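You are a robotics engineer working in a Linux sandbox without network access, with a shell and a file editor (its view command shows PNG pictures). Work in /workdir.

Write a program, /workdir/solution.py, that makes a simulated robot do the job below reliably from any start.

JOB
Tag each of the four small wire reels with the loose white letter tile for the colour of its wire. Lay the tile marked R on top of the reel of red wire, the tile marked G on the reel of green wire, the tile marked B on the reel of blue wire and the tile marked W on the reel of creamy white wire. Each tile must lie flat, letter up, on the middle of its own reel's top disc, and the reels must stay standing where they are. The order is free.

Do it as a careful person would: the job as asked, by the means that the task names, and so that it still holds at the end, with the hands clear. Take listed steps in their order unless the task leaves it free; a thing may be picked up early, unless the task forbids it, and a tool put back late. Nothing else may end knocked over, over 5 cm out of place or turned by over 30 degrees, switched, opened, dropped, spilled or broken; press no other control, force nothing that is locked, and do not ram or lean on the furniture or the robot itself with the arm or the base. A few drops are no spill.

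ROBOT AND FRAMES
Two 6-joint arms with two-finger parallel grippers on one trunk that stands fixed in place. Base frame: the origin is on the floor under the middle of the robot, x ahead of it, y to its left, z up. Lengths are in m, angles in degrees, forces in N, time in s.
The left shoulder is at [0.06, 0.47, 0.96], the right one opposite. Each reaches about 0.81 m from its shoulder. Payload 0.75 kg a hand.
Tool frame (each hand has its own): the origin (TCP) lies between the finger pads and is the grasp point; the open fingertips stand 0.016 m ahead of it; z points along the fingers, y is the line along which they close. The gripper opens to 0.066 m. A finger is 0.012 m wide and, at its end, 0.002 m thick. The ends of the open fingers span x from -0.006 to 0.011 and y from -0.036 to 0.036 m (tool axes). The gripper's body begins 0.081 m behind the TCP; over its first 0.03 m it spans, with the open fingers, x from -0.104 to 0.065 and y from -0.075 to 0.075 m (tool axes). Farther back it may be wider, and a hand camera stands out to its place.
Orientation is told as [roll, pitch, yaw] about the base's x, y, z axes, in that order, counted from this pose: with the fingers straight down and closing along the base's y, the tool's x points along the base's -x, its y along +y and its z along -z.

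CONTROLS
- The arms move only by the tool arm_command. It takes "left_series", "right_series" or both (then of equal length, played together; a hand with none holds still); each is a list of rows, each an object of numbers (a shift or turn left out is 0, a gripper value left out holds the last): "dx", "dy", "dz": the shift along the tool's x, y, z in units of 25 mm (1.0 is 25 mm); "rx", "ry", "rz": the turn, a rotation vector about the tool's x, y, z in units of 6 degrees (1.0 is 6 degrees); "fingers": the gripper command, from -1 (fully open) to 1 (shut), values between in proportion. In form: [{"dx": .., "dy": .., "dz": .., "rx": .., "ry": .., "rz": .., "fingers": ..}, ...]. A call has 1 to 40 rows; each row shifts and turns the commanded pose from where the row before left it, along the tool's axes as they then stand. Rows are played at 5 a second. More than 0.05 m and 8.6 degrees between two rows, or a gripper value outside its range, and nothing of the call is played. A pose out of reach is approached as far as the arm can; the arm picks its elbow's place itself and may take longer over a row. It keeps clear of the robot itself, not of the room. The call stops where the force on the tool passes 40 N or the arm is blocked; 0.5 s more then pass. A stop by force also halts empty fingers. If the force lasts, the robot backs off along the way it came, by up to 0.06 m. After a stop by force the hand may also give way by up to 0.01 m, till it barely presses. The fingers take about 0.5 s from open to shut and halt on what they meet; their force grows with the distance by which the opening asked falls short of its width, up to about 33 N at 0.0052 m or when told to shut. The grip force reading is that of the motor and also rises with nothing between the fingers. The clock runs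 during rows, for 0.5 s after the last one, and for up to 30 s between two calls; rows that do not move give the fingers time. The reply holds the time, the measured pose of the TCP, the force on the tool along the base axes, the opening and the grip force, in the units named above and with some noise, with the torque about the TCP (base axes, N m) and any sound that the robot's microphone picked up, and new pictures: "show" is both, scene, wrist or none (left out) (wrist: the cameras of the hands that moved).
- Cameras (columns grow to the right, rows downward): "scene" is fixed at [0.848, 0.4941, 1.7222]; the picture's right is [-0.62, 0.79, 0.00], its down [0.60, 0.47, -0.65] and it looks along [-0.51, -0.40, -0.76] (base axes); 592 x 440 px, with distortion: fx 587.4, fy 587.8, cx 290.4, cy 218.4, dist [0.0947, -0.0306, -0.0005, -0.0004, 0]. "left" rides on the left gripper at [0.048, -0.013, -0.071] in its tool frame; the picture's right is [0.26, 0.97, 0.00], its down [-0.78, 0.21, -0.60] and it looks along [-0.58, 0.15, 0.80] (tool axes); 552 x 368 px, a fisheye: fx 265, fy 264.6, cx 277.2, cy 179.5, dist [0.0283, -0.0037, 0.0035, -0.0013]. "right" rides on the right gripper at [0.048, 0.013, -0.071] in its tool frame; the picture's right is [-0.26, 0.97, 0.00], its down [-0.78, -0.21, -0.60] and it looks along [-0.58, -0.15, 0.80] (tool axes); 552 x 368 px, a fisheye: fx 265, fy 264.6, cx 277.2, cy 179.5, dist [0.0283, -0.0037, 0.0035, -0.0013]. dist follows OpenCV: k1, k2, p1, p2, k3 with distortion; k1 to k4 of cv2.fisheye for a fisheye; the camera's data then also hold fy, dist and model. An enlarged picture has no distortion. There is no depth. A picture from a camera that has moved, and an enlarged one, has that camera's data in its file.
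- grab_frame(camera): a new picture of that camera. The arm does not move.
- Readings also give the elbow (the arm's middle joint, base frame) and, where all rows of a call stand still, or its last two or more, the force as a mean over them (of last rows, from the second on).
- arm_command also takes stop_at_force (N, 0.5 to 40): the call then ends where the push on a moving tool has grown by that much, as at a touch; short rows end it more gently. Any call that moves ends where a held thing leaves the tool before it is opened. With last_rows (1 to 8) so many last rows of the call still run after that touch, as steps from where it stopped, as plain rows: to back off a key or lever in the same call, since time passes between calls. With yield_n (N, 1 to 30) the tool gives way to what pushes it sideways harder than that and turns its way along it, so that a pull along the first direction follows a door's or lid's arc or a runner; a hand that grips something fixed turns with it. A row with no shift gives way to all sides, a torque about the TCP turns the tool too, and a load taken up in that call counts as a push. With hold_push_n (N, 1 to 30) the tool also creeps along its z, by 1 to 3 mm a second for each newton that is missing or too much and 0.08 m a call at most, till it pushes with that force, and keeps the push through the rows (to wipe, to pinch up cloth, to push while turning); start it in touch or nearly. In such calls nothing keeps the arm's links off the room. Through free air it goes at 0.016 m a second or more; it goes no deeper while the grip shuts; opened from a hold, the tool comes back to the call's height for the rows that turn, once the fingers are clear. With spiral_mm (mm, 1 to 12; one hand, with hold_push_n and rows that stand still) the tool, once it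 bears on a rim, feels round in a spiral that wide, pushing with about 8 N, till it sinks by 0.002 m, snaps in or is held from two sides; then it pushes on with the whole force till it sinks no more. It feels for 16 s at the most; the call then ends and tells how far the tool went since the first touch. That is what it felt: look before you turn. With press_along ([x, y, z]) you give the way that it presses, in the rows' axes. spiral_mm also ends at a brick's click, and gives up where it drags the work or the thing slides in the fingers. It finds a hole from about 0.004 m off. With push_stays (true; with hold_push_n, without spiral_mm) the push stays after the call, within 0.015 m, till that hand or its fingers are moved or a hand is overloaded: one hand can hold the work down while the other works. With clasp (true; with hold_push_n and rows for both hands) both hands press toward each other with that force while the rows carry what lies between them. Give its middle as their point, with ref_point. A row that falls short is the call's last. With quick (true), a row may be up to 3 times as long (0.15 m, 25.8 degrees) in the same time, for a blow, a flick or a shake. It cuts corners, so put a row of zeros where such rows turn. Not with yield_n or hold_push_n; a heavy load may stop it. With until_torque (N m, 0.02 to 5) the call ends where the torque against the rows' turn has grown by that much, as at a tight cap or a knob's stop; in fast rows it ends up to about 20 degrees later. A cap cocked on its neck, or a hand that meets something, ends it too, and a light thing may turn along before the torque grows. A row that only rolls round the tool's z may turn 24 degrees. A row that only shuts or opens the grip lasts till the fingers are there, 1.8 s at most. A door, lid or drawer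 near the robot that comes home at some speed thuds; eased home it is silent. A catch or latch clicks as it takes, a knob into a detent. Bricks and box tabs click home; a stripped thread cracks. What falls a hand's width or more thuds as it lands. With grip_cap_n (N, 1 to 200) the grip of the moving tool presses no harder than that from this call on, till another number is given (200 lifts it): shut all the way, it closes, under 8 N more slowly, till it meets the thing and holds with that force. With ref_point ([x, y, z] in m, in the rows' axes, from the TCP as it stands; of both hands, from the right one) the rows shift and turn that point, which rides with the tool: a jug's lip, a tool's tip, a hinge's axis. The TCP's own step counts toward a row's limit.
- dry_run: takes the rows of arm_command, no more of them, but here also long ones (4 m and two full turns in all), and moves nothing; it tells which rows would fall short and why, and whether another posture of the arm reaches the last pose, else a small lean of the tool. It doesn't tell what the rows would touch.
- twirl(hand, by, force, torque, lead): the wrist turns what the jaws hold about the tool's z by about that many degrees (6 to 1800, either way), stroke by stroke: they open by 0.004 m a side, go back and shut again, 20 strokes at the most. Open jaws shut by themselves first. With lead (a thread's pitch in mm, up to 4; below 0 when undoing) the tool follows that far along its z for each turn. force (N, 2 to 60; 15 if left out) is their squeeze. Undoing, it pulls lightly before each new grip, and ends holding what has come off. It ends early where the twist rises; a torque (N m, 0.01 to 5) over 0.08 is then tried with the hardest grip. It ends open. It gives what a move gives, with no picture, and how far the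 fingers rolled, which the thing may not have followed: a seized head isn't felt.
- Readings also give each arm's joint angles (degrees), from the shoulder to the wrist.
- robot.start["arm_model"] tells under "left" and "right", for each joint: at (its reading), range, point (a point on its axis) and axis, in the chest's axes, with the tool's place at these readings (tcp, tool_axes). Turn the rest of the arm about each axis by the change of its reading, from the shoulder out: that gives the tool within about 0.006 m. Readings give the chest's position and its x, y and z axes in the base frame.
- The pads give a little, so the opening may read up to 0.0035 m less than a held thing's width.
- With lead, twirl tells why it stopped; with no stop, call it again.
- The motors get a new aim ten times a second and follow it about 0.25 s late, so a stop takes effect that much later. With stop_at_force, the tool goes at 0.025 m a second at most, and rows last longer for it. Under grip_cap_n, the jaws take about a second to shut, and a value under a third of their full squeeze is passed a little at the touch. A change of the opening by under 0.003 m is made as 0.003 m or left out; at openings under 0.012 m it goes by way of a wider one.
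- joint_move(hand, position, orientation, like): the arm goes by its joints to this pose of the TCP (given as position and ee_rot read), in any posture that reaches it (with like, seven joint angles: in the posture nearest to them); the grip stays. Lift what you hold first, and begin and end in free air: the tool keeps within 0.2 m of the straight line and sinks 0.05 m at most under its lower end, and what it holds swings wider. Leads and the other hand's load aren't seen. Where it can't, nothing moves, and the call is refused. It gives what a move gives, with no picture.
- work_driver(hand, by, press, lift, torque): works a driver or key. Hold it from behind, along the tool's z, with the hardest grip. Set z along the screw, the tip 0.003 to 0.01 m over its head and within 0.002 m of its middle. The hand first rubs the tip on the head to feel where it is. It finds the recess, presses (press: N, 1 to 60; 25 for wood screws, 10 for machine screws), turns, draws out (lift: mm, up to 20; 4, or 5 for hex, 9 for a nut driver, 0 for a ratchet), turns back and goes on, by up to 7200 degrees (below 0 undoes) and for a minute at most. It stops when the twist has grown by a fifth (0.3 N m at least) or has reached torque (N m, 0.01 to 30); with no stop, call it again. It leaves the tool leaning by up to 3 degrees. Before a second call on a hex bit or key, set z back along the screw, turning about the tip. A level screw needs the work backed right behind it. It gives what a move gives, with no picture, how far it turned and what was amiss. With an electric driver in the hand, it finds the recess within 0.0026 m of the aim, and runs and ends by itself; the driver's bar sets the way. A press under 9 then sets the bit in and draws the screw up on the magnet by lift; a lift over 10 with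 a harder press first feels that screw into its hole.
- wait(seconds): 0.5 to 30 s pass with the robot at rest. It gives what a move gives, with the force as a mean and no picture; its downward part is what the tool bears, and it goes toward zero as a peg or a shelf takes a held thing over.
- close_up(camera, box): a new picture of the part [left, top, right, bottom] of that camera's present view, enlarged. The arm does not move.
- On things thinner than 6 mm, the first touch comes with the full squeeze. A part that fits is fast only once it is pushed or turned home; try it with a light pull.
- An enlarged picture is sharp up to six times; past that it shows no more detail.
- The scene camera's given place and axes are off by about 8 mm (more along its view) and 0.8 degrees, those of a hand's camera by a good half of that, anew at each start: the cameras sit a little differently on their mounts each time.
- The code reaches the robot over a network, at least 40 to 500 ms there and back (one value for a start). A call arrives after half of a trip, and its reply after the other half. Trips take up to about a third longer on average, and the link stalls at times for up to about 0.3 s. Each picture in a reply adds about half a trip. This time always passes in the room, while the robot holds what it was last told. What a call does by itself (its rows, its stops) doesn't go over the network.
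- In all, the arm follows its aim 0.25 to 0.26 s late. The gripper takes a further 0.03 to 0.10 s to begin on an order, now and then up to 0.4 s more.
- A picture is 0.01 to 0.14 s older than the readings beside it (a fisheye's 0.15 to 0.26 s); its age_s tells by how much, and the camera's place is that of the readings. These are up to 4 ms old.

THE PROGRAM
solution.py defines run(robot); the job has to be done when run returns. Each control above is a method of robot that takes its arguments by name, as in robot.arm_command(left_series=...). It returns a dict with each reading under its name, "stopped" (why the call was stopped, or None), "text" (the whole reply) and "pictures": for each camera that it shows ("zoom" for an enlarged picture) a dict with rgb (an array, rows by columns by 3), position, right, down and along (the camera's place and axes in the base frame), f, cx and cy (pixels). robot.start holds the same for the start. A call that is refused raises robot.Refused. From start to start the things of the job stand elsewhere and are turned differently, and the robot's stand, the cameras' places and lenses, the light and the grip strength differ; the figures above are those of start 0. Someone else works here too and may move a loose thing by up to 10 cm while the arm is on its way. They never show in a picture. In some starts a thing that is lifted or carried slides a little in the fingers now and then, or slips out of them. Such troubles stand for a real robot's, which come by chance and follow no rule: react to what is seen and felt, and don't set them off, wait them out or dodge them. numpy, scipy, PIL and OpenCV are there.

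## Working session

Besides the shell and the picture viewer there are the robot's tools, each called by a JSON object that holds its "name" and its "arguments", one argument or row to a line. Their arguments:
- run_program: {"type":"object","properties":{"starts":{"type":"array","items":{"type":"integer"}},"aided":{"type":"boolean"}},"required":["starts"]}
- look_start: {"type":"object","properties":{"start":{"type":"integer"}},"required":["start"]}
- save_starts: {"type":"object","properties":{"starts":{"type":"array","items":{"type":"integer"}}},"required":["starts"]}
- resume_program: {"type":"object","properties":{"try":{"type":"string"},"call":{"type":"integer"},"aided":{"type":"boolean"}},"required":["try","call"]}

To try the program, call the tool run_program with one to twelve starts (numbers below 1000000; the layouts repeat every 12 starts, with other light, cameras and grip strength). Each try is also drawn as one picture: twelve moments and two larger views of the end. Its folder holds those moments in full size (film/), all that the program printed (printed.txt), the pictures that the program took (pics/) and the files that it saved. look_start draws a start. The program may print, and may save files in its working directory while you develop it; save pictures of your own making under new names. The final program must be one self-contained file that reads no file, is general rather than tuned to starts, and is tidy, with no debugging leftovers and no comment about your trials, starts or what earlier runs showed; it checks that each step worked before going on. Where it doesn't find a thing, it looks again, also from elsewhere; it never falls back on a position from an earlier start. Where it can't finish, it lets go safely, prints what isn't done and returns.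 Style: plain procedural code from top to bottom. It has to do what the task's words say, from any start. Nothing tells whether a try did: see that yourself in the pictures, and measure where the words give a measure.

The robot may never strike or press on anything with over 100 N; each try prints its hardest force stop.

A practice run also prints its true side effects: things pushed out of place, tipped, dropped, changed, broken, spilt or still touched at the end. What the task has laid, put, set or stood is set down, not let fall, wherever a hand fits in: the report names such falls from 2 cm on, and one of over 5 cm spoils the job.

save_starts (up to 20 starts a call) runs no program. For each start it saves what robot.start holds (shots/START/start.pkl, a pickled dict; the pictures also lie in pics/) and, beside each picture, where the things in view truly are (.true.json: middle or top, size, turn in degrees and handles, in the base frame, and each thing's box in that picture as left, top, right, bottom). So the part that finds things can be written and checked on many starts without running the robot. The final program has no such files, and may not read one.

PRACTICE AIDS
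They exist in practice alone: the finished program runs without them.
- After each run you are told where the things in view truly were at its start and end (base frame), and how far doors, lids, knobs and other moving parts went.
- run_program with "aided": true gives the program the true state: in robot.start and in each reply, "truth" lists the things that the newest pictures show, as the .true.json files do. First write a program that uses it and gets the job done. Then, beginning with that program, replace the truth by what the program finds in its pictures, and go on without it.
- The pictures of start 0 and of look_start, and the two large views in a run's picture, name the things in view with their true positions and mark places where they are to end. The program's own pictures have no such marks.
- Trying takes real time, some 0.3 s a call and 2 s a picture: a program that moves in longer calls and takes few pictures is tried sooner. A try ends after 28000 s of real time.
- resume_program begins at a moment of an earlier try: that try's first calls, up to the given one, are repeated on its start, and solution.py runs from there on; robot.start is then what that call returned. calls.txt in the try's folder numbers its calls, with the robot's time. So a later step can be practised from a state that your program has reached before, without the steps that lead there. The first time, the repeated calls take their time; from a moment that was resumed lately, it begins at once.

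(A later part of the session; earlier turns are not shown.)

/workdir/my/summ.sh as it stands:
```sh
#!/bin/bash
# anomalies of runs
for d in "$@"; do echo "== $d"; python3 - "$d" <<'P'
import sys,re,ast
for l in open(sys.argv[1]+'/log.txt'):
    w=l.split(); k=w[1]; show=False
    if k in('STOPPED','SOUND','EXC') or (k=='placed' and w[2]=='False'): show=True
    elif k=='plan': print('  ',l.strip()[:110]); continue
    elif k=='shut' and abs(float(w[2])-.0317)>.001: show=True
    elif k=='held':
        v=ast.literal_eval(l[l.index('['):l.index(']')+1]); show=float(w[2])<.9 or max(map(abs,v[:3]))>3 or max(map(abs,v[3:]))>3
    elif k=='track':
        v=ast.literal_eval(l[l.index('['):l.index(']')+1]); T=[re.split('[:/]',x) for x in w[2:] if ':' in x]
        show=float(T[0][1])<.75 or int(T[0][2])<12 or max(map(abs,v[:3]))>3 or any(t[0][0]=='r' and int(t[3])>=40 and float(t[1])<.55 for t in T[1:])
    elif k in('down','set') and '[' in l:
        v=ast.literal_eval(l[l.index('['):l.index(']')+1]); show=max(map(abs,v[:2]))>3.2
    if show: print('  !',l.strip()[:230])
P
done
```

{"name": "run_program", "arguments": {
  "starts": [121,123,132,133,134,135,136,137,138,139,140,141]
}}

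```text
start 121: the program ran to its end; ended at 579 s after 280 calls; force stops 0; side effects: none; picture: runs/022_start121/film.png
truly, at the start (base frame, m): letter tile middle [0.33, -0.07, 0.721], turned -90.0 degrees; wire reel middle [0.332, -0.16, 0.741], turned 50.0 degrees; letter tile middle [0.325, 0.06, 0.721], turned -90.0 degrees; wire reel middle [0.368, -0.01, 0.741], turned -83.0 degrees; letter tile middle [0.307, 0.148, 0.721], turned -168.0 degrees; wire reel middle [0.378, 0.175, 0.741], turned -178.0 degrees; letter tile middle [0.32, 0.238, 0.721], turned 40.0 degrees; wire reel middle [0.378, 0.361, 0.741], turned -162.0 degrees; piano great c key middle [0.497, 0.303, 0.819], turned to -0.0 degrees (shut 0.0, open 3.0); piano contra b key middle [0.496, 0.321, 0.819], turned to -0.0 degrees (shut 0.0, open 3.0); piano great d key middle [0.499, 0.277, 0.819], turned to -0.0 degrees (shut 0.0, open 3.0); piano contra a key middle [0.497, 0.347, 0.819], turned to -0.0 degrees (shut 0.0, open 3.0); piano great e key middle [0.497, 0.251, 0.819], turned to -0.0 degrees (shut 0.0, open 3.0); piano great c sharp key middle [0.533, 0.291, 0.827], turned to -0.0 degrees (shut 0.0, open 3.0); piano great f key middle [0.496, 0.232, 0.819], turned to -0.0 degrees (shut 0.0, open 3.0); piano contra a sharp key middle [0.533, 0.332, 0.827], turned to -0.0 degrees (shut 0.0, open 3.0)
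truly, at the end (base frame, m): letter tile middle [0.333, -0.161, 0.764], turned -95.0 degrees; wire reel middle [0.332, -0.16, 0.741], turned 50.0 degrees; letter tile middle [0.369, -0.011, 0.764], turned -90.0 degrees; wire reel middle [0.368, -0.01, 0.741], turned -83.0 degrees; letter tile middle [0.379, 0.174, 0.764], turned -92.0 degrees; wire reel middle [0.378, 0.174, 0.741], turned -178.0 degrees; letter tile middle [0.38, 0.361, 0.764], turned 86.0 degrees; wire reel middle [0.378, 0.361, 0.741], turned -162.0 degrees; letter tile middle [0.381, -0.354, 0.897], turned -90.0 degrees; letter tile middle [0.381, -0.387, 0.897], turned -90.0 degrees; letter tile middle [0.381, -0.32, 0.897], turned -90.0 degrees; letter tile middle [0.381, -0.287, 0.897], turned -90.0 degrees; letter tile middle [0.381, -0.253, 0.897], turned -90.0 degrees; letter tile middle [0.381, -0.354, 0.828], turned -90.0 degrees; letter tile middle [0.381, -0.32, 0.828], turned -90.0 degrees; light box middle [0.395, -0.383, 0.829], turned -90.0 degrees
truly, parts that move: piano great c key turns from 0 (shut) to 3 (open) degrees: -0 at the start, -0 to -0 on the way, -0 at the end; piano contra b key turns from 0 (shut) to 3 (open) degrees: -0 at the start, -0 to -0 on the way, -0 at the end; piano great d key turns from 0 (shut) to 3 (open) degrees: -0 at the start, -0 to -0 on the way, -0 at the end; piano contra a key turns from 0 (shut) to 3 (open) degrees: -0 at the start, -0 to -0 on the way, -0 at the end; piano great e key turns from 0 (shut) to 3 (open) degrees: -0 at the start, -0 to -0 on the way, -0 at the end; piano great c sharp key turns from 0 (shut) to 3 (open) degrees: -0 at the start, -0 to -0 on the way, -0 at the end; piano great f key turns from 0 (shut) to 3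 (open) degrees: -0 at the start, -0 to -0 on the way, -0 at the end; piano contra a sharp key turns from 0 (shut) to 3 (open) degrees: -0 at the start, -0 to -0 on the way, -0 at the end
All four reels are tagged.

start 123: the program ran to its end; ended at 637 s after 309 calls; force stops 0; side effects: none; picture: runs/022_start123/film.png
truly, at the start (base frame, m): letter tile middle [0.426, -0.135, 0.721], turned -99.0 degrees; wire reel middle [0.4, -0.216, 0.741], turned -152.0 degrees; letter tile middle [0.36, -0.009, 0.721], turned 2.0 degrees; wire reel middle [0.433, -0.054, 0.741], turned 105.0 degrees; letter tile middle [0.375, 0.065, 0.721], turned -90.0 degrees; wire reel middle [0.383, 0.128, 0.741], turned 90.0 degrees; letter tile middle [0.397, 0.2, 0.721], turned -49.0 degrees; wire reel middle [0.385, 0.306, 0.741], turned -27.0 degrees; letter tile middle [0.432, -0.303, 0.897], turned -90.0 degrees; piano middle e key middle [0.547, -0.128, 0.819], turned to -0.0 degrees (shut 0.0, open 3.0); piano middle f key middle [0.546, -0.147, 0.819], turned to -0.0 degrees (shut 0.0, open 3.0); piano middle d key middle [0.549, -0.102, 0.819], turned to -0.0 degrees (shut 0.0, open 3.0); piano middle g key middle [0.547, -0.172, 0.819], turned to -0.0 degrees (shut 0.0, open 3.0); piano great g key middle [0.547, 0.157, 0.819], turned to -0.0 degrees (shut 0.0, open 3.0); piano middle c key middle [0.547, -0.077, 0.819], turned to -0.0 degrees (shut 0.0, open 3.0); piano great f key middle [0.546, 0.182, 0.819], turned to -0.0 degrees (shut 0.0, open 3.0)
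truly, at the end (base frame, m): letter tile middle [0.4, -0.216, 0.764], turned -85.0 degrees; wire reel middle [0.4, -0.216, 0.741], turned -152.0 degrees; letter tile middle [0.434, -0.055, 0.764], turned 92.0 degrees; wire reel middle [0.433, -0.054, 0.741], turned 105.0 degrees; letter tile middle [0.384, 0.13, 0.764], turned -90.0 degrees; wire reel middle [0.383, 0.128, 0.741], turned 90.0 degrees; letter tile middle [0.384, 0.307, 0.764], turned -95.0 degrees; wire reel middle [0.385, 0.306, 0.741], turned -27.0 degrees; letter tile middle [0.432, -0.37, 0.897], turned -90.0 degrees; letter tile middle [0.432, -0.336, 0.897], turned -90.0 degrees; letter tile middle [0.432, -0.403, 0.897], turned -90.0 degrees; letter tile middle [0.432, -0.303, 0.897], turned -90.0 degrees; letter tile middle [0.432, -0.437, 0.897], turned -90.0 degrees; letter tile middle [0.432, -0.37, 0.828], turned -90.0 degrees; letter tile middle [0.432, -0.336, 0.828], turned -90.0 degrees; letter tile middle [0.432, -0.403, 0.828], turned -90.0 degrees
truly, parts that move: piano middle e key turns from 0 (shut) to 3 (open) degrees: -0 at the start, -0 to -0 on the way, -0 at the end; piano middle f key turns from 0 (shut) to 3 (open) degrees: -0 at the start, -0 to -0 on the way, -0 at the end; piano middle d key turns from 0 (shut) to 3 (open) degrees: -0 at the start, -0 to -0 on the way, -0 at the end; piano middle g key turns from 0 (shut) to 3 (open) degrees: -0 at the start, -0 to -0 on the way, -0 at the end; piano great g key turns from 0 (shut) to 3 (open) degrees: -0 at the start, -0 to -0 on the way, -0 at the end; piano middle c key turns from 0 (shut) to 3 (open) degrees: -0 at the start, -0 to -0 on the way, -0 at the end; piano great f key turns from 0 (shut) to 3 (open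) degrees: -0 at the start, -0 to -0 on the way, -0 at the end; piano small b key turns from 0 (shut) to 3 (open) degrees: -0 at the start, -0 to -0 on the way, -0 at the end
All four reels are tagged.

start 132: the program ran to its end; ended at 410 s after 196 calls; force stops 0; side effects: none; picture: runs/022_start132/film.png
truly, at the start (base frame, m): letter tile middle [0.38, -0.12, 0.721], turned -90.0 degrees; wire reel middle [0.38, -0.204, 0.741], turned 177.0 degrees; letter tile middle [0.375, 0.01, 0.721], turned -90.0 degrees; wire reel middle [0.392, -0.047, 0.741], turned -167.0 degrees; letter tile middle [0.375, 0.065, 0.721], turned -90.0 degrees; wire reel middle [0.41, 0.12, 0.741], turned -90.0 degrees; letter tile middle [0.389, 0.184, 0.721], turned 134.0 degrees; wire reel middle [0.375, 0.281, 0.741], turned -98.0 degrees; letter tile middle [0.431, -0.337, 0.897], turned -90.0 degrees; piano great c key middle [0.547, 0.253, 0.819], turned to -0.0 degrees (shut 0.0, open 3.0); piano contra b key middle [0.546, 0.271, 0.819], turned to -0.0 degrees (shut 0.0, open 3.0); piano great d key middle [0.549, 0.227, 0.819], turned to -0.0 degrees (shut 0.0, open 3.0); piano contra a key middle [0.547, 0.297, 0.819], turned to -0.0 degrees (shut 0.0, open 3.0); piano great e key middle [0.547, 0.201, 0.819], turned to -0.0 degrees (shut 0.0, open 3.0); letter tile middle [0.431, -0.303, 0.828], turned -90.0 degrees; piano contra g key middle [0.547, 0.322, 0.819], turned to -0.0 degrees (shut 0.0, open 3.0)
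truly, at the end (base frame, m): letter tile middle [0.381, -0.201, 0.764], turned -92.0 degrees; wire reel middle [0.379, -0.199, 0.741], turned 175.0 degrees; letter tile middle [0.394, -0.048, 0.764], turned -91.0 degrees; wire reel middle [0.392, -0.047, 0.741], turned -167.0 degrees; letter tile middle [0.411, 0.121, 0.764], turned -89.0 degrees; wire reel middle [0.41, 0.12, 0.741], turned -90.0 degrees; letter tile middle [0.376, 0.282, 0.764], turned 119.0 degrees; wire reel middle [0.375, 0.281, 0.741], turned -98.0 degrees; letter tile middle [0.431, -0.37, 0.897], turned -90.0 degrees; letter tile middle [0.431, -0.337, 0.897], turned -90.0 degrees; letter tile middle [0.431, -0.404, 0.897], turned -90.0 degrees; letter tile middle [0.431, -0.303, 0.897], turned -90.0 degrees; letter tile middle [0.431, -0.437, 0.897], turned -90.0 degrees; letter tile middle [0.431, -0.37, 0.828], turned -90.0 degrees; letter tile middle [0.431, -0.337, 0.828], turned -90.0 degrees; letter tile middle [0.431, -0.404, 0.828], turned -90.0 degrees
truly, parts that move: piano great c key turns from 0 (shut) to 3 (open) degrees: -0 at the start, -0 to -0 on the way, -0 at the end; piano contra b key turns from 0 (shut) to 3 (open) degrees: -0 at the start, -0 to -0 on the way, -0 at the end; piano great d key turns from 0 (shut) to 3 (open) degrees: -0 at the start, -0 to -0 on the way, -0 at the end; piano contra a key turns from 0 (shut) to 3 (open) degrees: -0 at the start, -0 to -0 on the way, -0 at the end; piano great e key turns from 0 (shut) to 3 (open) degrees: -0 at the start, -0 to -0 on the way, -0 at the end; piano contra g key turns from 0 (shut) to 3 (open) degrees: -0 at the start, -0 to -0 on the way, -0 at the end; piano middle g key turns from 0 (shut) to 3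 (open) degrees: -0 at the start, -0 to -0 on the way, -0 at the end; piano middle f key turns from 0 (shut) to 3 (open) degrees: -0 at the start, -0 to -0 on the way, -0 at the end
All four reels are tagged.

start 133: the program ran to its end; ended at 624 s after 257 calls; force stops 0; side effects: none; picture: runs/022_start133/film.png
truly, at the start (base frame, m): letter tile middle [0.33, -0.07, 0.721], turned -90.0 degrees; wire reel middle [0.332, -0.16, 0.741], turned 50.0 degrees; letter tile middle [0.325, 0.06, 0.721], turned -90.0 degrees; wire reel middle [0.368, -0.01, 0.741], turned -83.0 degrees; letter tile middle [0.307, 0.148, 0.721], turned -168.0 degrees; wire reel middle [0.378, 0.175, 0.741], turned -178.0 degrees; letter tile middle [0.32, 0.238, 0.721], turned 40.0 degrees; wire reel middle [0.378, 0.361, 0.741], turned -162.0 degrees; piano great c key middle [0.497, 0.303, 0.819], turned to -0.0 degrees (shut 0.0, open 3.0); piano great d key middle [0.499, 0.277, 0.819], turned to -0.0 degrees (shut 0.0, open 3.0); piano contra b key middle [0.496, 0.321, 0.819], turned to -0.0 degrees (shut 0.0, open 3.0); piano great e key middle [0.497, 0.251, 0.819], turned to -0.0 degrees (shut 0.0, open 3.0); piano contra a key middle [0.497, 0.347, 0.819], turned to -0.0 degrees (shut 0.0, open 3.0); piano great f key middle [0.496, 0.232, 0.819], turned to -0.0 degrees (shut 0.0, open 3.0); piano contra g key middle [0.497, 0.372, 0.819], turned to -0.0 degrees (shut 0.0, open 3.0); piano great g key middle [0.497, 0.207, 0.819], turned to -0.0 degrees (shut 0.0, open 3.0)
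truly, at the end (base frame, m): letter tile middle [0.333, -0.16, 0.764], turned -90.0 degrees; wire reel middle [0.332, -0.16, 0.741], turned 50.0 degrees; letter tile middle [0.368, -0.01, 0.764], turned -91.0 degrees; wire reel middle [0.368, -0.01, 0.741], turned -83.0 degrees; letter tile middle [0.378, 0.176, 0.764], turned -92.0 degrees; wire reel middle [0.378, 0.175, 0.741], turned -178.0 degrees; letter tile middle [0.38, 0.361, 0.764], turned 85.0 degrees; wire reel middle [0.378, 0.361, 0.741], turned -162.0 degrees; letter tile middle [0.381, -0.354, 0.897], turned -90.0 degrees; letter tile middle [0.381, -0.387, 0.897], turned -90.0 degrees; letter tile middle [0.381, -0.32, 0.897], turned -90.0 degrees; letter tile middle [0.381, -0.287, 0.897], turned -90.0 degrees; letter tile middle [0.381, -0.253, 0.897], turned -90.0 degrees; letter tile middle [0.381, -0.354, 0.828], turned -90.0 degrees; letter tile middle [0.381, -0.32, 0.828], turned -90.0 degrees; light box middle [0.395, -0.383, 0.829], turned -90.0 degrees
truly, parts that move: piano great c key turns from 0 (shut) to 3 (open) degrees: -0 at the start, -0 to -0 on the way, -0 at the end; piano great d key turns from 0 (shut) to 3 (open) degrees: -0 at the start, -0 to -0 on the way, -0 at the end; piano contra b key turns from 0 (shut) to 3 (open) degrees: -0 at the start, -0 to -0 on the way, -0 at the end; piano great e key turns from 0 (shut) to 3 (open) degrees: -0 at the start, -0 to -0 on the way, -0 at the end; piano contra a key turns from 0 (shut) to 3 (open) degrees: -0 at the start, -0 to -0 on the way, -0 at the end; piano great f key turns from 0 (shut) to 3 (open) degrees: -0 at the start, -0 to -0 on the way, -0 at the end; piano contra g key turns from 0 (shut) to 3 (open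) degrees: -0 at the start, -0 to -0 on the way, -0 at the end; piano great g key turns from 0 (shut) to 3 (open) degrees: -0 at the start, -0 to -0 on the way, -0 at the end
All four reels are tagged.

start 134: the program ran to its end; ended at 415 s after 199 calls; force stops 0; side effects: none; picture: runs/022_start134/film.png
truly, at the start (base frame, m): letter tile middle [0.43, -0.12, 0.721], turned -90.0 degrees; wire reel middle [0.483, -0.205, 0.741], turned 175.0 degrees; letter tile middle [0.425, 0.01, 0.721], turned -90.0 degrees; wire reel middle [0.447, -0.05, 0.741], turned -67.0 degrees; letter tile middle [0.425, 0.065, 0.721], turned -90.0 degrees; wire reel middle [0.46, 0.12, 0.741], turned -90.0 degrees; letter tile middle [0.446, 0.194, 0.721], turned 38.0 degrees; wire reel middle [0.429, 0.293, 0.741], turned -69.0 degrees; letter tile middle [0.482, -0.303, 0.897], turned -90.0 degrees; letter tile middle [0.482, -0.336, 0.897], turned -90.0 degrees; letter tile middle [0.482, -0.303, 0.828], turned -90.0 degrees; piano middle g key middle [0.597, -0.172, 0.819], turned to -0.0 degrees (shut 0.0, open 3.0); piano middle f key middle [0.596, -0.147, 0.819], turned to -0.0 degrees (shut 0.0, open 3.0); piano middle a key middle [0.597, -0.198, 0.819], turned to -0.0 degrees (shut 0.0, open 3.0); piano middle e key middle [0.597, -0.128, 0.819], turned to -0.0 degrees (shut 0.0, open 3.0); piano middle b key middle [0.596, -0.223, 0.819], turned to -0.0 degrees (shut 0.0, open 3.0)
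truly, at the end (base frame, m): letter tile middle [0.484, -0.207, 0.764], turned -90.0 degrees; wire reel middle [0.483, -0.205, 0.741], turned 175.0 degrees; letter tile middle [0.446, -0.049, 0.764], turned -90.0 degrees; wire reel middle [0.447, -0.05, 0.741], turned -67.0 degrees; letter tile middle [0.461, 0.12, 0.764], turned -90.0 degrees; wire reel middle [0.46, 0.12, 0.741], turned -90.0 degrees; letter tile middle [0.427, 0.294, 0.764], turned 53.0 degrees; wire reel middle [0.429, 0.293, 0.741], turned -69.0 degrees; letter tile middle [0.482, -0.37, 0.897], turned -90.0 degrees; letter tile middle [0.482, -0.336, 0.897], turned -90.0 degrees; letter tile middle [0.482, -0.403, 0.897], turned -90.0 degrees; letter tile middle [0.482, -0.303, 0.897], turned -90.0 degrees; letter tile middle [0.482, -0.437, 0.897], turned -90.0 degrees; letter tile middle [0.482, -0.37, 0.828], turned -90.0 degrees; letter tile middle [0.482, -0.336, 0.828], turned -90.0 degrees; letter tile middle [0.482, -0.403, 0.828], turned -90.0 degrees
truly, parts that move: piano middle g key turns from 0 (shut) to 3 (open) degrees: -0 at the start, -0 to -0 on the way, -0 at the end; piano middle f key turns from 0 (shut) to 3 (open) degrees: -0 at the start, -0 to -0 on the way, -0 at the end; piano middle a key turns from 0 (shut) to 3 (open) degrees: -0 at the start, -0 to -0 on the way, -0 at the end; piano middle e key turns from 0 (shut) to 3 (open) degrees: -0 at the start, -0 to -0 on the way, -0 at the end; piano middle b key turns from 0 (shut) to 3 (open) degrees: -0 at the start, -0 to -0 on the way, -0 at the end; piano contra b key turns from 0 (shut) to 3 (open) degrees: -0 at the start, -0 to -0 on the way, -0 at the end; piano contra a key turns from 0 (shut) to 3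 (open) degrees: -0 at the start, -0 to -0 on the way, -0 at the end; piano great c key turns from 0 (shut) to 3 (open) degrees: -0 at the start, -0 to -0 on the way, -0 at the end
All four reels are tagged.

start 135: the program ran to its end; ended at 561 s after 276 calls; force stops 0; side effects: none; picture: runs/022_start135/film.png
truly, at the start (base frame, m): letter tile middle [0.426, -0.135, 0.721], turned -99.0 degrees; wire reel middle [0.4, -0.216, 0.741], turned -152.0 degrees; letter tile middle [0.36, -0.009, 0.721], turned 2.0 degrees; wire reel middle [0.433, -0.054, 0.741], turned 105.0 degrees; letter tile middle [0.375, 0.065, 0.721], turned -90.0 degrees; wire reel middle [0.383, 0.128, 0.741], turned 90.0 degrees; letter tile middle [0.397, 0.2, 0.721], turned -49.0 degrees; wire reel middle [0.385, 0.306, 0.741], turned -27.0 degrees; piano great f key middle [0.546, 0.182, 0.819], turned to -0.0 degrees (shut 0.0, open 3.0); piano great g key middle [0.547, 0.157, 0.819], turned to -0.0 degrees (shut 0.0, open 3.0); piano great e key middle [0.547, 0.201, 0.819], turned to -0.0 degrees (shut 0.0, open 3.0); piano great a key middle [0.547, 0.132, 0.819], turned to -0.0 degrees (shut 0.0, open 3.0); piano great d key middle [0.549, 0.227, 0.819], turned to -0.0 degrees (shut 0.0, open 3.0); piano great b key middle [0.546, 0.107, 0.819], turned to -0.0 degrees (shut 0.0, open 3.0); piano great c key middle [0.547, 0.253, 0.819], turned to -0.0 degrees (shut 0.0, open 3.0); piano small c key middle [0.547, 0.088, 0.819], turned to -0.0 degrees (shut 0.0, open 3.0)
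truly, at the end (base frame, m): letter tile middle [0.401, -0.217, 0.764], turned -85.0 degrees; wire reel middle [0.4, -0.216, 0.741], turned -152.0 degrees; letter tile middle [0.433, -0.054, 0.764], turned 92.0 degrees; wire reel middle [0.433, -0.054, 0.741], turned 105.0 degrees; letter tile middle [0.382, 0.128, 0.764], turned -91.0 degrees; wire reel middle [0.383, 0.128, 0.741], turned 90.0 degrees; letter tile middle [0.385, 0.305, 0.764], turned -64.0 degrees; wire reel middle [0.385, 0.306, 0.741], turned -27.0 degrees; letter tile middle [0.432, -0.37, 0.897], turned -90.0 degrees; letter tile middle [0.432, -0.336, 0.897], turned -90.0 degrees; letter tile middle [0.432, -0.403, 0.897], turned -90.0 degrees; letter tile middle [0.432, -0.303, 0.897], turned -90.0 degrees; letter tile middle [0.432, -0.437, 0.897], turned -90.0 degrees; letter tile middle [0.432, -0.37, 0.828], turned -90.0 degrees; letter tile middle [0.432, -0.336, 0.828], turned -90.0 degrees; letter tile middle [0.432, -0.403, 0.828], turned -90.0 degrees
truly, parts that move: piano great f key turns from 0 (shut) to 3 (open) degrees: -0 at the start, -0 to -0 on the way, -0 at the end; piano great g key turns from 0 (shut) to 3 (open) degrees: -0 at the start, -0 to -0 on the way, -0 at the end; piano great e key turns from 0 (shut) to 3 (open) degrees: -0 at the start, -0 to -0 on the way, -0 at the end; piano great a key turns from 0 (shut) to 3 (open) degrees: -0 at the start, -0 to -0 on the way, -0 at the end; piano great d key turns from 0 (shut) to 3 (open) degrees: -0 at the start, -0 to -0 on the way, -0 at the end; piano great b key turns from 0 (shut) to 3 (open) degrees: -0 at the start, -0 to -0 on the way, -0 at the end; piano great c key turns from 0 (shut) to 3 (open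) degrees: -0 at the start, -0 to -0 on the way, -0 at the end; piano small c key turns from 0 (shut) to 3 (open) degrees: -0 at the start, -0 to -0 on the way, -0 at the end
All four reels are tagged.

start 136: the program ran to its end; ended at 605 s after 269 calls; force stops 0; side effects: none; picture: runs/022_start136/film.png
truly, at the start (base frame, m): letter tile middle [0.33, -0.12, 0.721], turned -90.0 degrees; wire reel middle [0.371, -0.188, 0.741], turned -165.0 degrees; letter tile middle [0.325, 0.01, 0.721], turned -90.0 degrees; wire reel middle [0.347, -0.047, 0.741], turned 74.0 degrees; letter tile middle [0.325, 0.065, 0.721], turned -90.0 degrees; wire reel middle [0.319, 0.123, 0.741], turned 88.0 degrees; letter tile middle [0.338, 0.221, 0.721], turned -114.0 degrees; wire reel middle [0.335, 0.303, 0.741], turned 92.0 degrees; piano middle e key middle [0.497, -0.128, 0.819], turned to -0.0 degrees (shut 0.0, open 3.0); piano middle f key middle [0.496, -0.147, 0.819], turned to -0.0 degrees (shut 0.0, open 3.0); piano middle d key middle [0.499, -0.103, 0.819], turned to -0.0 degrees (shut 0.0, open 3.0); piano middle c key middle [0.497, -0.077, 0.819], turned to -0.0 degrees (shut 0.0, open 3.0); piano middle g key middle [0.497, -0.172, 0.819], turned to -0.0 degrees (shut 0.0, open 3.0); piano small b key middle [0.496, -0.058, 0.819], turned to -0.0 degrees (shut 0.0, open 3.0); piano middle a key middle [0.497, -0.198, 0.819], turned to -0.0 degrees (shut 0.0, open 3.0); piano middle d sharp key middle [0.533, -0.117, 0.827], turned to -0.0 degrees (shut 0.0, open 3.0)
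truly, at the end (base frame, m): letter tile middle [0.373, -0.219, 0.764], turned -106.0 degrees; wire reel middle [0.373, -0.218, 0.741], turned -161.0 degrees; letter tile middle [0.347, -0.05, 0.764], turned -90.0 degrees; wire reel middle [0.347, -0.047, 0.741], turned 74.0 degrees; letter tile middle [0.32, 0.123, 0.764], turned -92.0 degrees; wire reel middle [0.319, 0.123, 0.741], turned 88.0 degrees; letter tile middle [0.335, 0.304, 0.764], turned -99.0 degrees; wire reel middle [0.335, 0.303, 0.741], turned 92.0 degrees; letter tile middle [0.381, -0.37, 0.897], turned -90.0 degrees; letter tile middle [0.381, -0.337, 0.897], turned -90.0 degrees; letter tile middle [0.381, -0.404, 0.897], turned -90.0 degrees; letter tile middle [0.381, -0.303, 0.897], turned -90.0 degrees; letter tile middle [0.381, -0.437, 0.897], turned -90.0 degrees; letter tile middle [0.381, -0.37, 0.828], turned -90.0 degrees; letter tile middle [0.381, -0.337, 0.828], turned -90.0 degrees; letter tile middle [0.381, -0.404, 0.828], turned -90.0 degrees
truly, parts that move: piano middle e key turns from 0 (shut) to 3 (open) degrees: -0 at the start, -0 to -0 on the way, -0 at the end; piano middle f key turns from 0 (shut) to 3 (open) degrees: -0 at the start, -0 to -0 on the way, -0 at the end; piano middle d key turns from 0 (shut) to 3 (open) degrees: -0 at the start, -0 to -0 on the way, -0 at the end; piano middle c key turns from 0 (shut) to 3 (open) degrees: -0 at the start, -0 to -0 on the way, -0 at the end; piano middle g key turns from 0 (shut) to 3 (open) degrees: -0 at the start, -0 to -0 on the way, -0 at the end; piano small b key turns from 0 (shut) to 3 (open) degrees: -0 at the start, -0 to -0 on the way, -0 at the end; piano middle a key turns from 0 (shut) to 3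 (open) degrees: -0 at the start, -0 to -0 on the way, -0 at the end; piano middle d sharp key turns from 0 (shut) to 3 (open) degrees: -0 at the start, -0 to -0 on the way, -0 at the end
All four reels are tagged.

start 137: the program ran to its end; ended at 525 s after 265 calls; force stops 0; side effects: none; picture: runs/022_start137/film.png
truly, at the start (base frame, m): letter tile middle [0.38, -0.07, 0.721], turned -90.0 degrees; wire reel middle [0.391, -0.161, 0.741], turned 29.0 degrees; letter tile middle [0.375, 0.06, 0.721], turned -90.0 degrees; wire reel middle [0.426, 0.004, 0.741], turned 70.0 degrees; letter tile middle [0.375, 0.115, 0.721], turned -90.0 degrees; wire reel middle [0.432, 0.174, 0.741], turned 11.0 degrees; letter tile middle [0.373, 0.264, 0.721], turned -119.0 degrees; wire reel middle [0.433, 0.354, 0.741], turned 100.0 degrees; piano great e key middle [0.547, 0.251, 0.819], turned to -0.0 degrees (shut 0.0, open 3.0); piano great d key middle [0.549, 0.277, 0.819], turned to -0.0 degrees (shut 0.0, open 3.0); piano great c key middle [0.547, 0.303, 0.819], turned to -0.0 degrees (shut 0.0, open 3.0); piano great f key middle [0.546, 0.232, 0.819], turned to -0.0 degrees (shut 0.0, open 3.0); piano contra b key middle [0.546, 0.322, 0.819], turned to -0.0 degrees (shut 0.0, open 3.0); piano great g key middle [0.547, 0.207, 0.819], turned to -0.0 degrees (shut 0.0, open 3.0); piano contra a key middle [0.547, 0.347, 0.819], turned to -0.0 degrees (shut 0.0, open 3.0); piano great a key middle [0.547, 0.182, 0.819], turned to -0.0 degrees (shut 0.0, open 3.0)
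truly, at the end (base frame, m): letter tile middle [0.391, -0.164, 0.764], turned -90.0 degrees; wire reel middle [0.391, -0.161, 0.741], turned 29.0 degrees; letter tile middle [0.427, 0.004, 0.764], turned -105.0 degrees; wire reel middle [0.426, 0.004, 0.741], turned 70.0 degrees; letter tile middle [0.434, 0.174, 0.764], turned -92.0 degrees; wire reel middle [0.432, 0.174, 0.741], turned 11.0 degrees; letter tile middle [0.434, 0.354, 0.764], turned -88.0 degrees; wire reel middle [0.433, 0.354, 0.741], turned 100.0 degrees; letter tile middle [0.432, -0.353, 0.897], turned -90.0 degrees; letter tile middle [0.432, -0.387, 0.897], turned -90.0 degrees; letter tile middle [0.432, -0.32, 0.897], turned -90.0 degrees; letter tile middle [0.432, -0.353, 0.828], turned -90.0 degrees; light box power switch middle [0.449, -0.493, 0.943], turned to 7.0 degrees (shut -7.0, open 7.0); letter tile middle [0.432, -0.32, 0.828], turned -90.0 degrees; letter tile middle [0.432, -0.286, 0.828], turned -90.0 degrees; light box middle [0.445, -0.383, 0.829], turned -90.0 degrees
truly, parts that move: piano great e key turns from 0 (shut) to 3 (open) degrees: -0 at the start, -0 to -0 on the way, -0 at the end; piano great d key turns from 0 (shut) to 3 (open) degrees: -0 at the start, -0 to -0 on the way, -0 at the end; piano great c key turns from 0 (shut) to 3 (open) degrees: -0 at the start, -0 to -0 on the way, -0 at the end; piano great f key turns from 0 (shut) to 3 (open) degrees: -0 at the start, -0 to -0 on the way, -0 at the end; piano contra b key turns from 0 (shut) to 3 (open) degrees: -0 at the start, -0 to -0 on the way, -0 at the end; piano great g key turns from 0 (shut) to 3 (open) degrees: -0 at the start, -0 to -0 on the way, -0 at the end; piano contra a key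 turns from 0 (shut) to 3 (open) degrees: -0 at the start, -0 to -0 on the way, -0 at the end; piano great a key turns from 0 (shut) to 3 (open) degrees: -0 at the start, -0 to -0 on the way, -0 at the end
All four reels are tagged.

start 138: the program ran to its end; ended at 428 s after 195 calls; force stops 0; side effects: none; picture: runs/022_start138/film.png
truly, at the start (base frame, m): letter tile middle [0.33, -0.07, 0.721], turned -90.0 degrees; wire reel middle [0.346, -0.162, 0.741], turned -39.0 degrees; letter tile middle [0.325, 0.061, 0.721], turned -89.0 degrees; wire reel middle [0.346, 0.01, 0.741], turned 74.0 degrees; letter tile middle [0.325, 0.115, 0.721], turned -90.0 degrees; wire reel middle [0.374, 0.172, 0.741], turned 93.0 degrees; letter tile middle [0.345, 0.262, 0.721], turned 100.0 degrees; wire reel middle [0.363, 0.367, 0.741], turned 86.0 degrees; piano great e key middle [0.497, 0.251, 0.819], turned to -0.0 degrees (shut 0.0, open 3.0); piano great d key middle [0.499, 0.277, 0.819], turned to -0.0 degrees (shut 0.0, open 3.0); piano great f key middle [0.496, 0.232, 0.819], turned to -0.0 degrees (shut 0.0, open 3.0); piano great c key middle [0.497, 0.303, 0.819], turned to -0.0 degrees (shut 0.0, open 3.0); piano contra b key middle [0.496, 0.322, 0.819], turned to -0.0 degrees (shut 0.0, open 3.0); piano great g key middle [0.497, 0.207, 0.819], turned to -0.0 degrees (shut 0.0, open 3.0); piano great a key middle [0.497, 0.182, 0.819], turned to -0.0 degrees (shut 0.0, open 3.0); piano contra a key middle [0.497, 0.347, 0.819], turned to -0.0 degrees (shut 0.0, open 3.0)
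truly, at the end (base frame, m): letter tile middle [0.347, -0.163, 0.764], turned -90.0 degrees; wire reel middle [0.346, -0.162, 0.741], turned -39.0 degrees; letter tile middle [0.345, 0.007, 0.764], turned -86.0 degrees; wire reel middle [0.346, 0.008, 0.741], turned 73.0 degrees; letter tile middle [0.373, 0.174, 0.764], turned -90.0 degrees; wire reel middle [0.374, 0.172, 0.741], turned 93.0 degrees; letter tile middle [0.364, 0.367, 0.764], turned 99.0 degrees; wire reel middle [0.363, 0.367, 0.741], turned 85.0 degrees; letter tile middle [0.382, -0.353, 0.897], turned -90.0 degrees; letter tile middle [0.382, -0.387, 0.897], turned -90.0 degrees; letter tile middle [0.382, -0.32, 0.897], turned -90.0 degrees; letter tile middle [0.382, -0.253, 0.897], turned -90.0 degrees; letter tile middle [0.382, -0.353, 0.828], turned -90.0 degrees; letter tile middle [0.382, -0.32, 0.828], turned -90.0 degrees; light box middle [0.395, -0.383, 0.829], turned -90.0 degrees; letter tile middle [0.382, -0.286, 0.828], turned -90.0 degrees
truly, parts that move: piano great e key turns from 0 (shut) to 3 (open) degrees: -0 at the start, -0 to -0 on the way, -0 at the end; piano great d key turns from 0 (shut) to 3 (open) degrees: -0 at the start, -0 to -0 on the way, -0 at the end; piano great f key turns from 0 (shut) to 3 (open) degrees: -0 at the start, -0 to -0 on the way, -0 at the end; piano great c key turns from 0 (shut) to 3 (open) degrees: -0 at the start, -0 to -0 on the way, -0 at the end; piano contra b key turns from 0 (shut) to 3 (open) degrees: -0 at the start, -0 to -0 on the way, -0 at the end; piano great g key turns from 0 (shut) to 3 (open) degrees: -0 at the start, -0 to -0 on the way, -0 at the end; piano great a key turns from 0 (shut) to 3 (open) degrees: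 -0 at the start, -0 to -0 on the way, -0 at the end; piano contra a key turns from 0 (shut) to 3 (open) degrees: -0 at the start, -0 to -0 on the way, -0 at the end
All four reels are tagged.

start 139: the program ran to its end; ended at 642 s after 271 calls; force stops 0; side effects: none; picture: runs/022_start139/film.png
truly, at the start (base frame, m): letter tile middle [0.317, -0.128, 0.721], turned -88.0 degrees; wire reel middle [0.342, -0.229, 0.741], turned -86.0 degrees; letter tile middle [0.325, 0.011, 0.721], turned -90.0 degrees; wire reel middle [0.326, -0.04, 0.741], turned 24.0 degrees; letter tile middle [0.325, 0.065, 0.721], turned -90.0 degrees; wire reel middle [0.36, 0.12, 0.741], turned -90.0 degrees; letter tile middle [0.393, 0.212, 0.721], turned -80.0 degrees; wire reel middle [0.358, 0.304, 0.741], turned -94.0 degrees; piano contra a key middle [0.497, 0.297, 0.819], turned to -0.0 degrees (shut 0.0, open 3.0); piano contra b key middle [0.496, 0.271, 0.819], turned to -0.0 degrees (shut 0.0, open 3.0); piano contra a sharp key middle [0.533, 0.282, 0.827], turned to -0.0 degrees (shut 0.0, open 3.0); piano contra g sharp key middle [0.533, 0.309, 0.827], turned to -0.0 degrees (shut 0.0, open 3.0); piano great c key middle [0.497, 0.253, 0.819], turned to -0.0 degrees (shut 0.0, open 3.0); piano contra g key middle [0.497, 0.322, 0.819], turned to -0.0 degrees (shut 0.0, open 3.0); piano great c sharp key middle [0.533, 0.241, 0.827], turned to -0.0 degrees (shut 0.0, open 3.0); piano contra f sharp key middle [0.533, 0.336, 0.827], turned to -0.0 degrees (shut 0.0, open 3.0)
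truly, at the end (base frame, m): letter tile middle [0.342, -0.231, 0.764], turned -88.0 degrees; wire reel middle [0.342, -0.229, 0.741], turned -86.0 degrees; letter tile middle [0.327, -0.043, 0.764], turned -105.0 degrees; wire reel middle [0.326, -0.043, 0.741], turned 24.0 degrees; letter tile middle [0.362, 0.119, 0.764], turned -91.0 degrees; wire reel middle [0.36, 0.12, 0.741], turned -90.0 degrees; letter tile middle [0.36, 0.304, 0.764], turned -80.0 degrees; wire reel middle [0.358, 0.304, 0.741], turned -94.0 degrees; letter tile middle [0.381, -0.37, 0.897], turned -90.0 degrees; letter tile middle [0.381, -0.337, 0.897], turned -90.0 degrees; letter tile middle [0.381, -0.404, 0.897], turned -90.0 degrees; letter tile middle [0.381, -0.303, 0.897], turned -90.0 degrees; letter tile middle [0.381, -0.437, 0.897], turned -90.0 degrees; letter tile middle [0.381, -0.37, 0.828], turned -90.0 degrees; letter tile middle [0.381, -0.337, 0.828], turned -90.0 degrees; letter tile middle [0.381, -0.404, 0.828], turned -90.0 degrees
truly, parts that move: piano contra a key turns from 0 (shut) to 3 (open) degrees: -0 at the start, -0 to -0 on the way, -0 at the end; piano contra b key turns from 0 (shut) to 3 (open) degrees: -0 at the start, -0 to -0 on the way, -0 at the end; piano contra a sharp key turns from 0 (shut) to 3 (open) degrees: -0 at the start, -0 to -0 on the way, -0 at the end; piano contra g sharp key turns from 0 (shut) to 3 (open) degrees: -0 at the start, -0 to -0 on the way, -0 at the end; piano great c key turns from 0 (shut) to 3 (open) degrees: -0 at the start, -0 to -0 on the way, -0 at the end; piano contra g key turns from 0 (shut) to 3 (open) degrees: -0 at the start, -0 to -0 on the way, -0 at the end; piano great c sharp key turns from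 0 (shut) to 3 (open) degrees: -0 at the start, -0 to -0 on the way, -0 at the end; piano contra f sharp key turns from 0 (shut) to 3 (open) degrees: -0 at the start, -0 to -0 on the way, -0 at the end
All four reels are tagged.

start 140: the program ran to its end; ended at 590 s after 280 calls; force stops 0; side effects: none; picture: runs/022_start140/film.png
truly, at the start (base frame, m): letter tile middle [0.401, -0.14, 0.721], turned 167.0 degrees; wire reel middle [0.38, -0.224, 0.741], turned -89.0 degrees; letter tile middle [0.375, 0.01, 0.721], turned -89.0 degrees; wire reel middle [0.389, -0.04, 0.741], turned -10.0 degrees; letter tile middle [0.375, 0.065, 0.721], turned -90.0 degrees; wire reel middle [0.41, 0.12, 0.741], turned -90.0 degrees; letter tile middle [0.372, 0.187, 0.721], turned 116.0 degrees; wire reel middle [0.38, 0.305, 0.741], turned 128.0 degrees; letter tile middle [0.431, -0.303, 0.828], turned -90.0 degrees; piano middle f key middle [0.546, -0.147, 0.819], turned to -0.0 degrees (shut 0.0, open 3.0); piano middle g key middle [0.547, -0.172, 0.819], turned to -0.0 degrees (shut 0.0, open 3.0); piano middle e key middle [0.547, -0.128, 0.819], turned to -0.0 degrees (shut 0.0, open 3.0); piano middle a key middle [0.547, -0.198, 0.819], turned to -0.0 degrees (shut 0.0, open 3.0); piano middle d key middle [0.549, -0.103, 0.819], turned to -0.0 degrees (shut 0.0, open 3.0); piano middle b key middle [0.546, -0.223, 0.819], turned to -0.0 degrees (shut 0.0, open 3.0); letter tile middle [0.431, -0.337, 0.828], turned -90.0 degrees
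truly, at the end (base frame, m): letter tile middle [0.381, -0.231, 0.764], turned 96.0 degrees; wire reel middle [0.381, -0.229, 0.741], turned -88.0 degrees; letter tile middle [0.392, -0.042, 0.764], turned -87.0 degrees; wire reel middle [0.39, -0.043, 0.741], turned -11.0 degrees; letter tile middle [0.411, 0.12, 0.764], turned -92.0 degrees; wire reel middle [0.41, 0.12, 0.741], turned -90.0 degrees; letter tile middle [0.382, 0.306, 0.764], turned 101.0 degrees; wire reel middle [0.38, 0.305, 0.741], turned 128.0 degrees; letter tile middle [0.431, -0.37, 0.897], turned -90.0 degrees; letter tile middle [0.431, -0.337, 0.897], turned -90.0 degrees; letter tile middle [0.431, -0.404, 0.897], turned -90.0 degrees; letter tile middle [0.431, -0.303, 0.897], turned -90.0 degrees; letter tile middle [0.431, -0.437, 0.897], turned -90.0 degrees; letter tile middle [0.431, -0.37, 0.828], turned -90.0 degrees; letter tile middle [0.431, -0.337, 0.828], turned -90.0 degrees; letter tile middle [0.431, -0.404, 0.828], turned -90.0 degrees
truly, parts that move: piano middle f key turns from 0 (shut) to 3 (open) degrees: -0 at the start, -0 to -0 on the way, -0 at the end; piano middle g key turns from 0 (shut) to 3 (open) degrees: -0 at the start, -0 to -0 on the way, -0 at the end; piano middle e key turns from 0 (shut) to 3 (open) degrees: -0 at the start, -0 to -0 on the way, -0 at the end; piano middle a key turns from 0 (shut) to 3 (open) degrees: -0 at the start, -0 to -0 on the way, -0 at the end; piano middle d key turns from 0 (shut) to 3 (open) degrees: -0 at the start, -0 to -0 on the way, -0 at the end; piano middle b key turns from 0 (shut) to 3 (open) degrees: -0 at the start, -0 to -0 on the way, -0 at the end; piano middle c key turns from 0 (shut) to 3 (open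) degrees: -0 at the start, -0 to -0 on the way, -0 at the end; piano contra b key turns from 0 (shut) to 3 (open) degrees: -0 at the start, -0 to -0 on the way, -0 at the end
All four reels are tagged.

start 141: the simulator could not run this start; take another
```

```bash
cd /workdir; my/summ.sh runs/022_start{132,136,139,140}; grep MAP runs/022_start136/log.txt | cut -c1-260
```

```text
== runs/022_start132
   #22 plan B left 2.361 (2.361 0.1057 18 0.044 None)
   #58 plan R right 3.689 (3.965 0.1601 18 0.044 None)
   #92 plan W left 6.069 (6.158 -0 12 0 [-17.0, 17.0, 0.0, 0.0, 0.0, 0.0])
   #119 plan W left 0.7844 (0.7835 44.4 6 0.044 None)
  ! #138 held 1 0 0 [0.3, 0.2, -0.6, -3.1, 2.8, -0.0] 4.195
   #154 plan G right 6.944 (6.853 0.238 24 0.04 None)
== runs/022_start136
   #22 plan W left 5.081 (4.873 -23.17 12 0.04 None)
  ! #46 track rW:1.00/8/40 [-2.4, -1.6, -0.7, 0.1, 0.2, -0.1]
  ! #48 track rW:1.00/8/38 [-0.4, -0.1, -0.2, 0.0, -0.0, -0.0]
   #57 plan R right 5.207 (5.226 -0 12 0 [-8.5, -8.5, 0.0, 0.0, 0.0, 0.0])
   #84 plan R right 0.2781 (0.2781 0.9365 6 0.044 None)
  ! #87 track tR:1.00/35/96 rR:0.10/1/61 rG:1.00/21/56 [-0.0, 0.5, 0.8, -0.1, 0.2, 0.0]
  ! #87 placed False 0.0431
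   #98 plan B left 10.13 (9.96 -0 12 0 [46.2, -19.1, 0.0, 0.0, 0.0, 0.0])
   #127 plan B left 1.604 (1.595 -0.5805 12 0.044 None)
   #161 plan G left 6.32 (6.693 45 4 0 [0.0, 24.0, 0.0, 0.0, 0.0, 0.0])
  ! #165 track tG:1.00/34/88 tB:0.00/0/0 rB:0.00/0/0 rG:0.97/19/64 [0.8, -4.2, 0.5, -0.6, 0.7, -0.2]
  ! #165 down 0.052 [0.3, -3.6, 51.8, -0.6, 0.6, 0.1] [-0.3, -0.5, 4.7]
   #189 plan G right 3.321 (3.234 0.5205 6 0.044 None)
   #223 plan R right 13.75 (13.32 0.7647 30 0.044 None)
  ! #226 track tR:1.00/17/56 tG:1.00/15/71 rG:0.87/17/68 rR:0.88/26/72 [-1.0, -3.2, -0.9, 0.6, 0.2, -0.2]
  ! #226 down 0.052 [-1.7, -4.6, 49.1, 0.3, 0.4, -0.3] [-0.5, -1.2, 5.5]
  ! #249 track rR:0.63/4/43 [2.2, 1.1, -0.9, 0.0, -0.2, 0.2]
  ! #251 track rR:0.63/4/41 [0.5, -0.1, -0.0, -0.2, 0.1, 0.0]
== runs/022_start139
   #22 plan B left 3.431 (3.328 -0.4503 6 0.044 None)
  ! #31 down 0.01 [1.6, -3.3, 12.3, -0.8, -0.5, -0.2] [-2.0, 2.9, 5.9]
  ! #33 track tB:0.22/1/96 tG:0.89/12/35 rB:0.58/4/52 rG:1.00/1/12 [3.1, 0.8, -0.3, -0.2, 0.9, -0.1]
  ! #33 placed False 0.0439
   #43 plan R right 5.786 (5.702 1.991 6 0.044 None)
   #78 plan W left 5.933 (5.991 9.833 12 0.044 None)
   #113 plan B left 14.91 (14.68 -0 20 0 [-50.0, 0.0, 0.0, 0.0, 0.0, 0.0])
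   #142 plan B left 7.891 (7.917 -22.5 12 0 [-11.1, -4.6, 0.0, 0.0, 0.0, 0.0])
   #168 plan B left 4.036 (4.283 -1.918 6 0.04 None)
   #202 plan G left 9.384 (9.245 -90 12 0 [0.0, 36.0, 0.0, 0.0, 0.0, 0.0])
   #231 plan G left 1.317 (1.5 -0.2961 12 0.044 None)
== runs/022_start140
   #22 plan B left 2.361 (2.361 -0.01124 18 0.044 None)
  ! #39 STOPPED stopped in row 3 (left hand): the held thing left the tool; the commanded pose is now the measured one | clock: 100.6 left_position: [0.3524, 0.0569, 0.7721] left_ee_rot: [-2.4, -17.6, 1.4] left_force: [2.2, -5.2, -0.8
  ! #39 placed False 0.0103
   #48 plan B left 1.915 (1.911 -1.238 6 0.044 None)
   #80 plan W left 4.908 (4.721 25.63 18 0.04 None)
   #116 plan R right 7.853 (7.804 -0 12 0 [-33.3, -13.8, 0.0, 0.0, 0.0, 0.0])
   #148 plan R right 4.038 (3.597 76.26 6 0.044 None)
  ! #172 STOPPED stopped in row 4 (right hand): the held thing left the tool; the commanded pose is now the measured one | clock: 355.4 left_position: [0.2561, 0.4039, 0.9771] left_ee_rot: [-1.8, -1.3, 0.7] left_force: [0.3, -0.3, 0.5
  ! #172 placed False 0.0078
   #180 plan R right 0.2927 (0.2934 5.833 6 0.044 None)
   #210 plan G left 8.442 (8.443 -45 20 0 [0.0, 36.0, 0.0, 0.0, 0.0, 0.0])
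   #239 plan G right 3.06 (2.099 2.579 12 0.044 None)
#20 MAP tW(0.337,0.218,-23) tB(0.326,0.063,1) tG(0.327,0.008,1) tR(0.335,-0.122,1) rW(0.333,0.300) rB(0.320,0.121) rG(0.350,-0.049) rR(0.377,-0.189) edge 0.288 box -0.294
#54 MAP tB(0.326,0.063,1) tG(0.327,0.008,1) tR(0.335,-0.122,1) tW(0.333,0.300,-8^) rG(0.350,-0.049) rR(0.377,-0.189) rW(0.333,0.300) rB(0.320,0.120) edge 0.288 box -0.294
#82 MAP tW(0.333,0.300,-8^) tR(0.326,-0.133,1) tG(0.327,0.008,1) tB(0.327,0.064,1) rW(0.333,0.300) rB(0.320,0.120) rR(0.377,-0.189) rG(0.350,-0.049) edge 0.288 box -0.294
#95 MAP tW(0.333,0.300,-8^) tB(0.327,0.063,1) tG(0.328,0.007,1) tR(0.325,-0.134,1) rW(0.333,0.300) rB(0.320,0.120) rR(0.380,-0.219) rG(0.351,-0.050) edge 0.288 box -0.294
#125 MAP tW(0.333,0.300,-8^) tR(0.325,-0.134,1) tB(0.375,0.039,-1) tG(0.327,0.007,-0) rW(0.333,0.300) rR(0.380,-0.219) rB(0.319,0.120) rG(0.350,-0.049) edge 0.288 box -0.294
#159 MAP tW(0.333,0.300,-8^) tR(0.325,-0.134,1) tB(0.320,0.120,-1^) tG(0.327,0.007,0) rW(0.333,0.300) rR(0.380,-0.219) rB(0.319,0.119) rG(0.351,-0.050) edge 0.288 box -0.294
#186 MAP tW(0.333,0.300,-8^) tR(0.325,-0.134,1) tB(0.320,0.120,-0^) tG(0.328,0.024,1) rW(0.333,0.300) rR(0.380,-0.219) rB(0.319,0.119) rG(0.350,-0.050) edge 0.288 box -0.294
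#221 MAP tW(0.333,0.300,-8^) tB(0.320,0.121,-1^) tR(0.325,-0.133,1) tG(0.349,-0.052,1^) rW(0.333,0.300) rR(0.380,-0.219) rB(0.319,0.120) rG(0.350,-0.049) edge 0.288 box -0.294
#258 MAP tW(0.333,0.300,-8^) tB(0.320,0.121,-1^) tG(0.350,-0.051,0^) tR(0.380,-0.221,-15^) rW(0.333,0.300) rB(0.319,0.120) rR(0.380,-0.219) rG(0.350,-0.049) edge 0.288 box -0.294
#266 MAP tW(0.333,0.300,-8^) tB(0.320,0.121,-1^) tG(0.350,-0.051,0^) tR(0.380,-0.221,-15^) rW(0.333,0.300) rB(0.319,0.120) rR(0.380,-0.219) rG(0.350,-0.049) edge 0.288 box -0.294
```

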